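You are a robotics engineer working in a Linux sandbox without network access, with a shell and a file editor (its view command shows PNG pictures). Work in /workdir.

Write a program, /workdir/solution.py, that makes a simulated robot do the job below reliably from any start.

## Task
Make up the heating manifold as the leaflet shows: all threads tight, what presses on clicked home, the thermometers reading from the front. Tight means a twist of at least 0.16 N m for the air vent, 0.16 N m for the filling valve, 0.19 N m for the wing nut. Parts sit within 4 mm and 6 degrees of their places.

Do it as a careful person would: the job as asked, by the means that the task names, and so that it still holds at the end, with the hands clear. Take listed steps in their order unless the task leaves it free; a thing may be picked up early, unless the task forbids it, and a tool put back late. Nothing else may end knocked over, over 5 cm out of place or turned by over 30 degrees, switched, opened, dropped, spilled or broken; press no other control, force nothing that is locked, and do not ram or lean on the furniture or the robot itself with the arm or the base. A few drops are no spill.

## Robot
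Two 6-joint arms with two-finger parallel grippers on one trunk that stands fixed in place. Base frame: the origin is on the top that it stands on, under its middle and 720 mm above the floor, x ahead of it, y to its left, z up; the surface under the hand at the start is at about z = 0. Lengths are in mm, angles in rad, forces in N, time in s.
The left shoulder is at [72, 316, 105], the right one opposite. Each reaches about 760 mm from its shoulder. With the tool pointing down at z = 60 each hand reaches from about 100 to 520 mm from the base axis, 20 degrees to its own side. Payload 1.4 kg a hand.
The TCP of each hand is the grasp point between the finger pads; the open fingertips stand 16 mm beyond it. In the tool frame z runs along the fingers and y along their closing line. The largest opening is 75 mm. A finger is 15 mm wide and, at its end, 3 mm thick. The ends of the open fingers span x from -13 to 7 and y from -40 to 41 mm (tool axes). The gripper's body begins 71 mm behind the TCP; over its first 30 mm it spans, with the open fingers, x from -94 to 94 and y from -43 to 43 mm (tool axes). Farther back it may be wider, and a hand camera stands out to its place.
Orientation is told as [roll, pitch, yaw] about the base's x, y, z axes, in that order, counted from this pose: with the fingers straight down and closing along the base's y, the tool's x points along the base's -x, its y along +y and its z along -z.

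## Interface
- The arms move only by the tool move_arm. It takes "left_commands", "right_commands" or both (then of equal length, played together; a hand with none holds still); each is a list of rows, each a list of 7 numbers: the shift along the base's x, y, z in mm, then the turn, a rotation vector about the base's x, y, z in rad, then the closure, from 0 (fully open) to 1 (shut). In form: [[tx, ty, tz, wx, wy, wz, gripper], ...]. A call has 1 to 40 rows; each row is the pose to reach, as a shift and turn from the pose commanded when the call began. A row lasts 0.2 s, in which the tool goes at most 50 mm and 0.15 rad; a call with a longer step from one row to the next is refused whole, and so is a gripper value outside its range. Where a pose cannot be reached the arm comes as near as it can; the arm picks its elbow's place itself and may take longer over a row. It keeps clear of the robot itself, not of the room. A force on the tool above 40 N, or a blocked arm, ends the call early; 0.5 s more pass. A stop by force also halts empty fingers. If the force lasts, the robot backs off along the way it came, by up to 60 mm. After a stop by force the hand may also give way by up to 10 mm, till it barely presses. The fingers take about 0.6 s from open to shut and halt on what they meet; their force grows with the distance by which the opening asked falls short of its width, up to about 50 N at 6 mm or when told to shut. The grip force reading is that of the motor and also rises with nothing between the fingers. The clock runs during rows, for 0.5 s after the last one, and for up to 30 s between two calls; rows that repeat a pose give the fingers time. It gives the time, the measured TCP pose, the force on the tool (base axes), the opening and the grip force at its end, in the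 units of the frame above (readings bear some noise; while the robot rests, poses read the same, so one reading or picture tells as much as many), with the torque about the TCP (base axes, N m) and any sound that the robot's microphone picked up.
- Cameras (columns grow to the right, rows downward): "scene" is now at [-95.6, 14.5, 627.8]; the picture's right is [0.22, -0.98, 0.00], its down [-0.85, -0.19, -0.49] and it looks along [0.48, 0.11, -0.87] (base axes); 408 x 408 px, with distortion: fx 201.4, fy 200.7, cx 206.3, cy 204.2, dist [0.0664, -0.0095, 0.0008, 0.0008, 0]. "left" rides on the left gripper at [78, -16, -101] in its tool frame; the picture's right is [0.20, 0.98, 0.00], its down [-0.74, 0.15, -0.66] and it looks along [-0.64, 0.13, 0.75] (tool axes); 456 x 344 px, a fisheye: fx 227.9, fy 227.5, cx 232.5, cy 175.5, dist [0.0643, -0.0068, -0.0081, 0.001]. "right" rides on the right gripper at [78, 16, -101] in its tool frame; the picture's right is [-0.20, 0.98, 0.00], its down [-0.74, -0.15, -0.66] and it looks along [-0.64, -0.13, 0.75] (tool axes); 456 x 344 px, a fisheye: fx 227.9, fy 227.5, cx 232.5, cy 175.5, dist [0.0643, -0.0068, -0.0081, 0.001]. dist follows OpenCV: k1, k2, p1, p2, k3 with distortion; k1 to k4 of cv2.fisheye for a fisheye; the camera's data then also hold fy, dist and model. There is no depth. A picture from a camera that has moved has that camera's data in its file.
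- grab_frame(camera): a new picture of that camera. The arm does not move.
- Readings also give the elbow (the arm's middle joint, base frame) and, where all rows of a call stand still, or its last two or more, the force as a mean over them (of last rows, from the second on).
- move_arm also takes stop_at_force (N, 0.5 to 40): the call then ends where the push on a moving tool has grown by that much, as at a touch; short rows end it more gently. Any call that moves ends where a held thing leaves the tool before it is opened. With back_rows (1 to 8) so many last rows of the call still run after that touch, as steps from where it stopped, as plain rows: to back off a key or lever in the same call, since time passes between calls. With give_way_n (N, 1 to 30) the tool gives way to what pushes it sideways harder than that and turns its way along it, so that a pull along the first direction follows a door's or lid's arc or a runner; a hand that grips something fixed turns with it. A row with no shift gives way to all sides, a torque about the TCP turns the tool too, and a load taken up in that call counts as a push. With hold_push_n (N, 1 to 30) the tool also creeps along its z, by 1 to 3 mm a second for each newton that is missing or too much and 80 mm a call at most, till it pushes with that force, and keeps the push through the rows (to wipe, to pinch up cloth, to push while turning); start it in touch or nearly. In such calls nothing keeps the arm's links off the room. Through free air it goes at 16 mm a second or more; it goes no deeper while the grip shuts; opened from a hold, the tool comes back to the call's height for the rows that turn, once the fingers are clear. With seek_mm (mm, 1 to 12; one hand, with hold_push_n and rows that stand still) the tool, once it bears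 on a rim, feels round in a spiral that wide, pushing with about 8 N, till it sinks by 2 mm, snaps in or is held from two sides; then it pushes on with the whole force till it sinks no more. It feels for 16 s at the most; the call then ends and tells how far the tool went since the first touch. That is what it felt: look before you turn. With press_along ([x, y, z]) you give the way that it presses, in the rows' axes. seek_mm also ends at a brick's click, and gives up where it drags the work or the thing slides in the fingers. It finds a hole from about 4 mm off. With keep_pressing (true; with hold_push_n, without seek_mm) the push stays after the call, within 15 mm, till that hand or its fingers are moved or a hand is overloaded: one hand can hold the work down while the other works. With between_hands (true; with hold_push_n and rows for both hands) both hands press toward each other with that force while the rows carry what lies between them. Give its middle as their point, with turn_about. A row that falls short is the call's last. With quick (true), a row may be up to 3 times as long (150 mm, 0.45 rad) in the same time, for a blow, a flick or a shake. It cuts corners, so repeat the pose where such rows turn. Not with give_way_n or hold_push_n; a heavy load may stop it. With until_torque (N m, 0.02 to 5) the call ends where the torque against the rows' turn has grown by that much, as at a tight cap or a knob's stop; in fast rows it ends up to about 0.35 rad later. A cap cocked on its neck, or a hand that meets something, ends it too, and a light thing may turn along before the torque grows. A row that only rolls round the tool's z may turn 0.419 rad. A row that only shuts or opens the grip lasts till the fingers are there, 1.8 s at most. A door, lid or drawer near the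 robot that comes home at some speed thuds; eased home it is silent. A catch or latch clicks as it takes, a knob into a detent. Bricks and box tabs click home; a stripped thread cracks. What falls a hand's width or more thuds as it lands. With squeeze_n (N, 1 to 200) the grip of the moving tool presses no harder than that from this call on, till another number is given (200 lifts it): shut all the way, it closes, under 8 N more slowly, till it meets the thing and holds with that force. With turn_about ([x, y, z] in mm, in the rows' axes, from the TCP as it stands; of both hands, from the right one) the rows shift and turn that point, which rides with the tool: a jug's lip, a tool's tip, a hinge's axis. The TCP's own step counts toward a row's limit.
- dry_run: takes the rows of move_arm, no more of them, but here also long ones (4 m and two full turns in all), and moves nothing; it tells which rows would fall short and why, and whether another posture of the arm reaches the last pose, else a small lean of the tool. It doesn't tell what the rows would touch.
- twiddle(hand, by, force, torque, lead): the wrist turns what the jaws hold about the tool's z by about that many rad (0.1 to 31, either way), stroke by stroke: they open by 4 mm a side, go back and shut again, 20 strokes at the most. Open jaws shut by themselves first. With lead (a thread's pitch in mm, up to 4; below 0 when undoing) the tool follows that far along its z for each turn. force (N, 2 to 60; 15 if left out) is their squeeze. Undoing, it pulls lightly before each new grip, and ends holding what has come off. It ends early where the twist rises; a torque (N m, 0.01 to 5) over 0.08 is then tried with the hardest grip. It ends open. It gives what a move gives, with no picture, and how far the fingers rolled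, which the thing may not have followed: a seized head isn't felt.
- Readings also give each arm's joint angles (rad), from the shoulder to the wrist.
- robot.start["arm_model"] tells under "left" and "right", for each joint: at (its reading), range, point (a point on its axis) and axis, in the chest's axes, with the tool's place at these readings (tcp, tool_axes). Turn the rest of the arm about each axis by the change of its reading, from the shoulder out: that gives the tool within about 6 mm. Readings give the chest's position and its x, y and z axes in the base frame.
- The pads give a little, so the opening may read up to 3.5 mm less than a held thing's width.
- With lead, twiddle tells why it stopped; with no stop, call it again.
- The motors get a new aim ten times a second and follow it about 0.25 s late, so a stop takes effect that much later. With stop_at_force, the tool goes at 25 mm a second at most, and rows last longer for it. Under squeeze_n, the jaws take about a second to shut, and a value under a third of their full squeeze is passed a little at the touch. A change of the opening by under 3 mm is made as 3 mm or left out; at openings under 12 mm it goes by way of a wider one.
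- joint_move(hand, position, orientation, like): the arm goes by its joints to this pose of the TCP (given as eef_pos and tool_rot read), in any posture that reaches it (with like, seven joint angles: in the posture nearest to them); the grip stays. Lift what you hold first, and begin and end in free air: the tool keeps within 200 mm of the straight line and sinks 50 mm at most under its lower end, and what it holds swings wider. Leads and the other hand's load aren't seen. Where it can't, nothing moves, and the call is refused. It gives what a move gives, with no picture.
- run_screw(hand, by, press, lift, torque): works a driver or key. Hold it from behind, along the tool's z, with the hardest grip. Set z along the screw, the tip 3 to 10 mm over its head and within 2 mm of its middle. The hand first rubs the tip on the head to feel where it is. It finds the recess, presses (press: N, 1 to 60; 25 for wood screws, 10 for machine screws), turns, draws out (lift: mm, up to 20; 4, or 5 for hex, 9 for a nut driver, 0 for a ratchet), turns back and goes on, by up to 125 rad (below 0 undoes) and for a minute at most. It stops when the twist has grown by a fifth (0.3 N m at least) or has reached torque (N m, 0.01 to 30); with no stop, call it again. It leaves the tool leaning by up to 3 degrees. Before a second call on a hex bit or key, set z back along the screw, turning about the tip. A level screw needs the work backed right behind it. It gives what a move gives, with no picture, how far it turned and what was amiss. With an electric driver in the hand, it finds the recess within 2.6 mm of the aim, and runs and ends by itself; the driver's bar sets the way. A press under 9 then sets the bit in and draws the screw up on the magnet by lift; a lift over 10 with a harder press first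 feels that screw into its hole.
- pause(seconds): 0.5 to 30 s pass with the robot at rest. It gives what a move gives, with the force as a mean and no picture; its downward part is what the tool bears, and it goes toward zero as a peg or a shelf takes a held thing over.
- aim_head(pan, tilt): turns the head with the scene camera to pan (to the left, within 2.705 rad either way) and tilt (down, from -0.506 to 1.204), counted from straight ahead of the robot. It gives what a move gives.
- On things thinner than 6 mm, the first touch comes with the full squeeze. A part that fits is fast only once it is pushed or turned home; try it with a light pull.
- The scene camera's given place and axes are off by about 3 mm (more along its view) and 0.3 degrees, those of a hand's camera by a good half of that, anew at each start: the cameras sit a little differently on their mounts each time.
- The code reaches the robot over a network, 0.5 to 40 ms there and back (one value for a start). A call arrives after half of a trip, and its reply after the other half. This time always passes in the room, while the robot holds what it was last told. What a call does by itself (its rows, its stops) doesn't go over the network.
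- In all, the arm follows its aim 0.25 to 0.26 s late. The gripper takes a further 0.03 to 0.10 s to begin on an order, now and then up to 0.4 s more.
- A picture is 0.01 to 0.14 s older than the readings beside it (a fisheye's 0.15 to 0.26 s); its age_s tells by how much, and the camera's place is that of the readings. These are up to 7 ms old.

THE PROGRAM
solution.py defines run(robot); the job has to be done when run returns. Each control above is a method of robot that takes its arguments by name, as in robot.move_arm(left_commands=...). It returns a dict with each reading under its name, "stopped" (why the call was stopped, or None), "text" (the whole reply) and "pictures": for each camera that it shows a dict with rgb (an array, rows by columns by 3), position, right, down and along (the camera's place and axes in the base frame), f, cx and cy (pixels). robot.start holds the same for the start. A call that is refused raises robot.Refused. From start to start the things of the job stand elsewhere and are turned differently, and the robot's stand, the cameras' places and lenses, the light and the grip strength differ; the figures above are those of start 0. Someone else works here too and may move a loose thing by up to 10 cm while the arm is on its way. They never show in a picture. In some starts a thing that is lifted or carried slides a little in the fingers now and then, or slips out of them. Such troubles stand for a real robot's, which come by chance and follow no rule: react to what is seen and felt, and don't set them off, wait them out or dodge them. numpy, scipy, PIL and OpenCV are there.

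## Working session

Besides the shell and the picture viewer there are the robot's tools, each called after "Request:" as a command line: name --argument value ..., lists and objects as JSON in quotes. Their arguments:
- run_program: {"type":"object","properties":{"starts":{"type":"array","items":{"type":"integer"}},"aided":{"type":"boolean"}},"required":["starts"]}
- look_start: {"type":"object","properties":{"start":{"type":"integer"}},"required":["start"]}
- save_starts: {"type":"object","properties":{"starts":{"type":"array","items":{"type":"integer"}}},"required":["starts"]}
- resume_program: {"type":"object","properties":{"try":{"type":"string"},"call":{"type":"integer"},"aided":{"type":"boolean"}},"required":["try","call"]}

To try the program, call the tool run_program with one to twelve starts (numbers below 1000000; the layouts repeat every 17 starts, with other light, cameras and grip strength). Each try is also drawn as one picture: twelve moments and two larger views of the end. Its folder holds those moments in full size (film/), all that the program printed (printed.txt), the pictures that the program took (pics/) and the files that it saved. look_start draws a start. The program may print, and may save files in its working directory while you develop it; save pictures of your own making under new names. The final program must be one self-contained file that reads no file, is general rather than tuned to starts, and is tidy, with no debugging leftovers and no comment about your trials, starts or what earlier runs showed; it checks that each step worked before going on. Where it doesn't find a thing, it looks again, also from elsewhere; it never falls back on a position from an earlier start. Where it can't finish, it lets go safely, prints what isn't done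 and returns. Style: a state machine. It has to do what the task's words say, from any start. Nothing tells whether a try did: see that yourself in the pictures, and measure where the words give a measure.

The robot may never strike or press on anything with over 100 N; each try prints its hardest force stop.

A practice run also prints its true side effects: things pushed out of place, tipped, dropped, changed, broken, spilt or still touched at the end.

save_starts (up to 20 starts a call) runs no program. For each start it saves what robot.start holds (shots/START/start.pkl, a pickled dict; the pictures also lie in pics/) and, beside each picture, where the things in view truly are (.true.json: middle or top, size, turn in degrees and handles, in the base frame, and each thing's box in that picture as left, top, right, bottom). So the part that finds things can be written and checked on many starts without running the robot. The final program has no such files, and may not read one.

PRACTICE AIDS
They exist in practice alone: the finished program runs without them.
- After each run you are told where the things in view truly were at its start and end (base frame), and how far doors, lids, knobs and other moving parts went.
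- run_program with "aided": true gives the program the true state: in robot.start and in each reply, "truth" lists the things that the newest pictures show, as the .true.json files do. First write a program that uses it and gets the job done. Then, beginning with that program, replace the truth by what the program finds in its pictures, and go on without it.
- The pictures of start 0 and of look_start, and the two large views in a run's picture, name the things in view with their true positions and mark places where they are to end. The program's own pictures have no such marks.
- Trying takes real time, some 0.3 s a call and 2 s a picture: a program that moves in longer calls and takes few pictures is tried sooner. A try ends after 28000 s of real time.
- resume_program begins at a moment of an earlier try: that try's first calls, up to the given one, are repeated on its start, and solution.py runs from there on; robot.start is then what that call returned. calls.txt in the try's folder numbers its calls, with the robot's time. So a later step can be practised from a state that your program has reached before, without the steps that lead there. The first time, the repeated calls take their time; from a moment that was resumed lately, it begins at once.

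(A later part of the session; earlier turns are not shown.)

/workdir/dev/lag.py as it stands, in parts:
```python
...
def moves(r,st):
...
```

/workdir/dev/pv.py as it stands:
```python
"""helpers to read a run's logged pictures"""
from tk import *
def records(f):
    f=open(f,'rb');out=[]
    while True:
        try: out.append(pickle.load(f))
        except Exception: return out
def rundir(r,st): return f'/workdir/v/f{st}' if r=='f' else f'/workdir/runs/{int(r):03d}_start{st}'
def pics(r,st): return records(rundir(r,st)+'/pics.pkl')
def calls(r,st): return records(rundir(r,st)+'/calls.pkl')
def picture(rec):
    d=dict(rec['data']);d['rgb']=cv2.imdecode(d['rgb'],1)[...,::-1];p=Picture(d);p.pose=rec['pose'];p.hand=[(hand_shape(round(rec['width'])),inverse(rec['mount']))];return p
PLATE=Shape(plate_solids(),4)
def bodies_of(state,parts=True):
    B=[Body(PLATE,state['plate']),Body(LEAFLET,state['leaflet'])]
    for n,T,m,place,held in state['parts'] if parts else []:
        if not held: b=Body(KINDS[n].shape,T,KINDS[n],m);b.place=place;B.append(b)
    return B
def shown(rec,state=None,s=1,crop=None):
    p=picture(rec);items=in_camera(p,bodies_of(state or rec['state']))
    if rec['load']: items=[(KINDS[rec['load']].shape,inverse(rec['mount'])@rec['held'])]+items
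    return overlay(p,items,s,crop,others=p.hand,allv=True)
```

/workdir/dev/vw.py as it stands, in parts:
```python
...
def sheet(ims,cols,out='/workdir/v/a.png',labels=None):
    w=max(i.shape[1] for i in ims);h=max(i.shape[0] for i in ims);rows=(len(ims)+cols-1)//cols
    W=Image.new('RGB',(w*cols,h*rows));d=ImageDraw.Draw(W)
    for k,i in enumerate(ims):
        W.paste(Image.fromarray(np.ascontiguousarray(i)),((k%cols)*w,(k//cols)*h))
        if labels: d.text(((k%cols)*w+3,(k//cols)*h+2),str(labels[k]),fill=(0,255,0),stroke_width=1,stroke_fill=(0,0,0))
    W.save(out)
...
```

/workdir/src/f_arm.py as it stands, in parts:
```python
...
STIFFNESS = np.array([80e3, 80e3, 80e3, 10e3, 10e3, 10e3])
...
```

View /workdir/v/a.png

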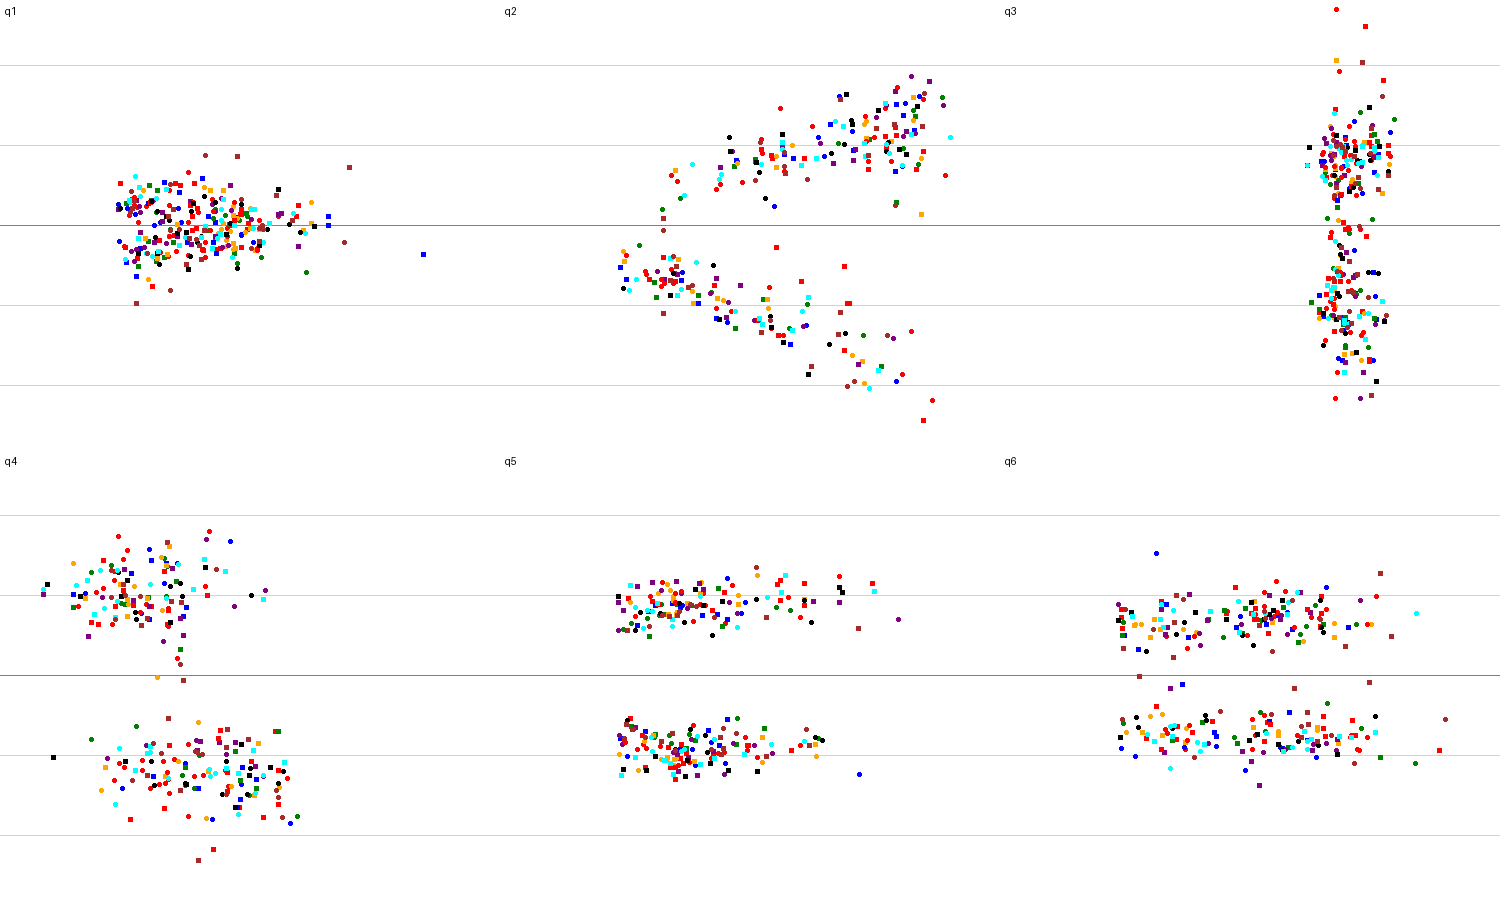

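```bash
cd /workdir/dev && cat > flex.py <<'EOF'
from lag import *
for st,a,b in((0,139,149),(6,127,136)):
    M=[m for m in moves(12,st) if a<=m['n']<=b]
    for m in M: print(m['n'],'q',m['q'],'tau',((m['A'][-1]-m['q'])*STIFFNESS/1e3).round(2),'F',m['F'].round(1))
    Q=np.array([m['q'] for m in M]);T=np.array([(m['A'][-1]-m['q'])*STIFFNESS/1e3 for m in M])
    print('slope mrad/Nm',[round(1e3*np.polyfit(T[1:9,j],Q[1:9,j],1)[0],1) for j in range(6)])
for st in (0,2,6):
  for m in moves(12,st):
    A=m['A'];d=A[-1]-A[0]
    if abs(m['q']-m['q0']).max()<.06 and abs(m['q']-m['q0'])[1]>.002 and m['n']>110 and abs(m['F'][2])<8: print(st,m['n'],'q2 %.3f moved %.3f lag %.3f | q3 moved %.3f lag %.3f'%(m['q'][1],(m['q']-m['q0'])[1],(A[-1]-m['q'])[1],(m['q']-m['q0'])[2],(A[-1]-m['q'])[2]),m['gf']>5)
EOF
python3 flex.py; cat x_joint.py
```

```text
140 q [ 0.513  1.09   0.39   1.42   1.381 -1.072] tau [-0.09 -0.27  5.39 -0.25 -0.02  0.04] F [-2.5  1.3  1.9]
141 q [ 0.515  1.074  0.425  1.402  1.381 -1.07 ] tau [-0.2   3.03  3.72  0.09 -0.04  0.04] F [ 1.8 -1.4 10.1]
142 q [ 0.514  1.06   0.456  1.387  1.38  -1.071] tau [-0.13  6.19  2.35  0.41 -0.04  0.07] F [ 1.5 -1.1 13.4]
143 q [ 0.515  1.044  0.494  1.369  1.38  -1.069] tau [-0.21  9.52  0.43  0.74 -0.06  0.08] F [-0.5 -0.5 15.6]
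144 q [ 0.514  1.056  0.479  1.381  1.378 -1.068] tau [-0.15 10.64  2.78  0.79 -0.06  0.09] F [ 0.3 -0.5 18.8]
145 q [ 0.515  1.058  0.479  1.384  1.376 -1.069] tau [-0.24 12.49  3.92  0.93 -0.06  0.12] F [ 0.6 -0.5 23. ]
146 q [ 0.516  1.074  0.457  1.397  1.376 -1.07 ] tau [-0.26 13.3   6.79  0.96 -0.07  0.15] F [-2.   0.8 24.8]
147 q [ 0.516  1.075  0.472  1.39   1.376 -1.07 ] tau [-0.31 15.26  6.74  1.2  -0.09  0.17] F [-0.8  0.3 27. ]
149 q [ 0.515  1.056  0.455  1.386  1.38  -1.071] tau [ 0.1   0.86  1.65 -0.11 -0.04  0.03] F [ 1.7 -1.4  6.4]
slope mrad/Nm [np.float64(-3.3), np.float64(0.5), np.float64(-2.2), np.float64(-4.6), np.float64(85.3), np.float64(3.4)]
127 q [ 0.555  1.101  0.556  1.073  0.999 -0.951] tau [-0.23  2.14 -0.7  -0.05 -0.02 -0.01] F [ 0.3 -0.   3.4]
129 q [ 0.555  1.093  0.571  1.066  1.    -0.952] tau [-0.17  1.42  1.34  0.16  0.22  0.02] F [-1.8  1.2  4.2]
130 q [ 0.556  1.103  0.556  1.077  1.004 -0.952] tau [-0.31  2.85  3.84  0.35  0.41  0.03] F [-2.   0.8  5.2]
131 q [ 0.558  1.093  0.581  1.063  1.007 -0.95 ] tau [-0.39  5.89  3.1   0.79  0.62  0.02] F [ 0.9 -0.7 11.9]
132 q [ 0.558  1.095  0.583  1.068  1.007 -0.951] tau [-0.41  7.98  4.22  1.03  0.84  0.04] F [-1.6  0.7 14.1]
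133 q [ 0.557  1.1    0.583  1.072  1.008 -0.951] tau [-0.39  9.79  5.55  1.29  1.07  0.05] F [ 1.  -0.7 19.1]
134 q [ 0.557  1.099  0.592  1.069  1.009 -0.952] tau [-0.37 12.09  6.11  1.61  1.29  0.07] F [-2.8  0.5 21.1]
135 q [ 0.558  1.104  0.599  1.065  1.009 -0.952] tau [-0.41 13.96  6.83  1.94  1.52  0.08] F [-4.5  1.6 23.6]
136 q [ 0.558  1.108  0.602  1.063  1.009 -0.954] tau [-0.45 15.82  7.87  2.26  1.75  0.11] F [ 1.7 -2.8 27.7]
slope mrad/Nm [np.float64(-12.5), np.float64(0.7), np.float64(5.5), np.float64(-2.7), np.float64(5.1), np.float64(-32.5)]
0 131 q2 1.052 moved -0.004 lag -0.012 | q3 moved -0.004 lag 0.022 True
0 132 q2 1.050 moved -0.003 lag -0.002 | q3 moved 0.004 lag -0.006 True
0 136 q2 1.058 moved 0.007 lag -0.012 | q3 moved -0.029 lag 0.027 True
0 140 q2 1.090 moved 0.013 lag -0.003 | q3 moved -0.034 lag 0.067 True
0 149 q2 1.056 moved -0.019 lag 0.011 | q3 moved -0.016 lag 0.021 True
0 151 q2 1.042 moved -0.014 lag -0.041 | q3 moved -0.027 lag 0.025 True
0 152 q2 1.075 moved 0.033 lag 0.002 | q3 moved -0.009 lag 0.029 True
0 153 q2 1.080 moved 0.006 lag -0.007 | q3 moved -0.054 lag 0.054 False
0 166 q2 -0.221 moved 0.019 lag 0.017 | q3 moved 0.001 lag -0.001 False
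0 174 q2 -0.238 moved 0.031 lag 0.021 | q3 moved -0.006 lag -0.010 True
0 175 q2 -0.228 moved 0.010 lag 0.021 | q3 moved -0.008 lag -0.008 True
0 176 q2 -0.220 moved 0.008 lag -0.010 | q3 moved -0.000 lag -0.001 False
0 187 q2 -0.236 moved 0.043 lag 0.013 | q3 moved 0.002 lag -0.004 False
0 197 q2 0.900 moved 0.038 lag 0.007 | q3 moved 0.008 lag -0.026 True
0 198 q2 0.902 moved 0.002 lag 0.004 | q3 moved -0.005 lag -0.014 True
0 205 q2 0.900 moved -0.003 lag -0.063 | q3 moved -0.008 lag -0.023 True
0 206 q2 0.905 moved 0.005 lag 0.000 | q3 moved -0.001 lag 0.001 True
0 218 q2 0.195 moved -0.003 lag -0.003 | q3 moved 0.001 lag -0.003 False
0 219 q2 0.217 moved 0.022 lag 0.020 | q3 moved -0.003 lag 0.001 False
0 220 q2 0.221 moved 0.004 lag 0.020 | q3 moved 0.003 lag -0.005 False
2 116 q2 0.345 moved 0.011 lag 0.022 | q3 moved 0.003 lag -0.000 False
6 116 q2 0.565 moved 0.025 lag 0.018 | q3 moved 0.002 lag -0.005 False
6 125 q2 1.096 moved -0.015 lag -0.006 | q3 moved 0.035 lag -0.012 True
6 126 q2 1.101 moved 0.004 lag 0.022 | q3 moved -0.004 lag -0.005 True
6 129 q2 1.093 moved -0.007 lag 0.018 | q3 moved 0.015 lag 0.017 True
6 130 q2 1.103 moved 0.010 lag 0.036 | q3 moved -0.015 lag 0.048 True
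def run(robot):
    b = Bench(Spy(robot)); _ROB['dump'] = lambda: dump(b)
    b.clear_the_view(); b.find_fixtures()
    for arm in b.arms:
        b.survey(arm, list(KINDS.values())); log('cal', arm.hand, arm.error, arm.mount[:3, 3], arm.friction)
    for p in sorted(b.room.parts, key=lambda p: (p.kind.name, -p.merit)): log(p.kind.name, p.merit, p.middle.round(), round(p.pose[2, 2], 2))
    b.room.keep_best(); pickle.dump(dump(b), open('state.pkl', 'wb'))
    print([k.name for k in b.missing()])
    arm = b.arms[int(b.room.plate.pose[1, 3] > 0)]; rng = np.random.default_rng(0); out = []
    T = b.room.plate.pose @ shift(-55, 0, 110) @ pose(R=TOOL_DOWN); T[:3, :3] = rotation(EZ * heading(T[:3, 3] - arm_base(arm.hand))) @ TOOL_DOWN
    q0 = arm.near_joints(shift(z=0) @ T @ spin(EY, 0)); q0[3] -= 0.15; b.travel(arm, q0); arm.bias[:] = 0
    for k in range(150):
        arm.send([arm.q], rest=0); q = arm.q; mode = k % 3
        on = rng.random(6) < 0.35; d = on * np.where(np.abs(q - q0) > 0.03, np.sign(q0 - q), rng.choice([-1, 1], 6)) * (FRICTION + rng.uniform(-0.006, 0.022, 6))
        arm.send([[q + d] * 3, [q + d * t for t in (0.6, 0.8, 0.9, 1, 1, 1)], [q + d, q + d, q]][mode]); q1 = arm.q; sense = arm.sense.copy()
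        arm.note(b.robot.pause(seconds=0.5)); out.append((mode, q, d, q1 - q, arm.q - q))
    pickle.dump(out, open('steps.pkl', 'wb')); out = []
    # press closed fingers on the plate
    for tilt, roll in ((0, 0), (0.35, 0), (0.3, 1.2)):
        T = b.room.plate.pose @ shift(-55, 0, PLATE_TOP + 22); T[:3, :3] = rotation(EZ * heading(T[:3, 3] - arm_base(arm.hand))) @ rotation(-EY * tilt) @ rotation(EZ * roll) @ TOOL_DOWN
        b.travel(arm, arm.near_joints(shift(z=40) @ T), 0); q = arm.near_joints(T); arm.follow([q])
        try:
            for depth in range(4, 60, 5):
                arm.send([arm.near_joints(shift(z=-depth) @ T)], rest=3); F = arm.reply[arm.hand + '_mean force']
                out.append((arm.q, arm.aim, np.r_[F, arm.reply[arm.hand + '_moment']])); log(depth, arm.tool()[:3, 3], arm.aim - arm.q, F, arm.reply[arm.hand + '_moment'])
                if length(F) > 24: break
            arm.send([q, arm.near_joints(shift(z=40) @ T)], rest=2)
        except Trouble as e: log(e); arm.send([arm.near_joints(shift(z=40) @ T)], rest=2)
    pickle.dump((arm.hand, out), open('press.pkl', 'wb'))
```

```bash
cd /workdir/dev && python3 - <<'EOF'
from pv import *
ims=[];lab=[]
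for st,n in ((2,123),(6,122),(6,128),(6,137),(5,166)):
    P={p['n']:p for p in pics(12,st)};ims.append(shown(P[n],s=1.5));lab.append((st,n))
P={p['n']:p for p in pics(12,0)};ims.append(shown(P[209],s=1.5));lab.append((0,209))
sheet(ims,2,labels=lab)
EOF
cut -c1-170 ../runs/012_start5/log.txt | grep -v "^ *File\|^    [a-z~ ]" | sed -n '12,200p' | grep -v "hold\|press\|pulled\|back\|eased"; grep manifold ../runs/012_start6/log.txt | head -4
```

```text
 223 123    remeasure red bar merit 0.233 sup 0.714 n 221 moved [0.3 0.4 0.9|-0.002 -0.012 -0.001]
 228 126   grip red bar miss [-1.0 0.5 -0.0|0.013 -0.010 0.003] above 0.362 off [-1.0 1.6 0.5|0.009 -0.014 -0.008] width 36 of 36 53.9
 231 127   lifted: force [0.09 0.31 -6.7] aim-q [-0 -0.036 -0.037 0.031 -0.004 -0.002]
 240 132    manifold sup 0.968 n 266 off [1.9 0.2 -0.4|-0.005 -0.010 0.005]
 240 132    SEEN part-seat [-3.2 -1.1 41.2|0.001 0.017 0.004]
 242 134    manifold sup 0.981 n 273 off [1.3 -0.6 -1.2|-0.006 -0.008 0.005]
 242 134    SEEN part-seat [1.2 -2.7 22.4|-0.003 0.002 0.003]
 250 139   steered [-0.3 -0.3 -0.0|-0.011 -0.011 -0.003]
 254 141   lowered [-1.2 2.4 4.8|0.027 0.040 -0.002] force [-1.97 0.9 -4.04]
 254 142    manifold sup 0.967 n 290 off [1.4 -0.4 -0.2|-0.005 -0.006 0.001]
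 254 142    SEEN part-seat [-1.1 1.9 4.6|0.023 0.044 0.000]
 257 145    manifold sup 0.939 n 289 off [0.8 -1.4 -0.7|-0.007 -0.006 -0.001]
 257 145    SEEN part-seat [-1.1 -0.3 2.1|0.011 0.046 -0.001]
 260 147    manifold sup 0.934 n 290 off [0.3 -1.0 -1.0|-0.002 -0.005 -0.002]
 260 147    SEEN part-seat [-0.9 -0.5 2.0|0.009 0.042 -0.001]
 267 152    manifold sup 0.766 n 369 off [0.0 -0.0 -1.1|-0.003 -0.003 -0.001]
 267 152    seated red bar sup 0.845 n 286 in plate [55.1 -1.5 20.8|0.001 -0.008 -0.004]
 267 152 checkpoint 152
 267 152 PLAN blue bar [193 -22.1 25.9] left cost 1.43 final True tilt 0.524
 270 155    remeasure blue bar merit 0.303 sup 0.819 n 258 moved [2.3 -1.7 3.2|-0.005 0.003 0.009]
 273 157    remeasure blue bar merit 0.099 sup 0.712 n 171 moved [-1.3 -0.3 -0.1|-0.001 -0.002 -0.006]
 280 161   grip blue bar miss [-0.3 -1.5 -0.0|-0.018 -0.004 0.008] above 0.295 off [-1.2 -0.2 1.1|-0.004 -0.017 -0.009] width 35.8 of 36 54.3
 282 162   lifted: force [0.23 -0.28 -7.19] aim-q [0.001 -0.053 -0.045 -0.017 -0.001 -0.001]
 286 166    manifold sup 0.231 n 69.5 off [0.9 -2.8 1.3|-0.005 -0.002 -0.001]
<run_path>.Trouble: the manifold cannot be made out

 239 122    manifold sup 0.832 n 278 off [7.2 2.5 -0.1|-0.006 -0.008 0.007]
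 242 124    manifold sup 0.801 n 268 off [1.6 -0.4 0.2|-0.009 -0.002 0.001]
 246 128    manifold sup 0.804 n 267 off [0.4 -1.1 -0.5|-0.007 -0.002 0.000]
 257 137    manifold sup 0.2 n 45.3 off [-0.9 5.4 2.0|0.010 0.003 0.000]
```

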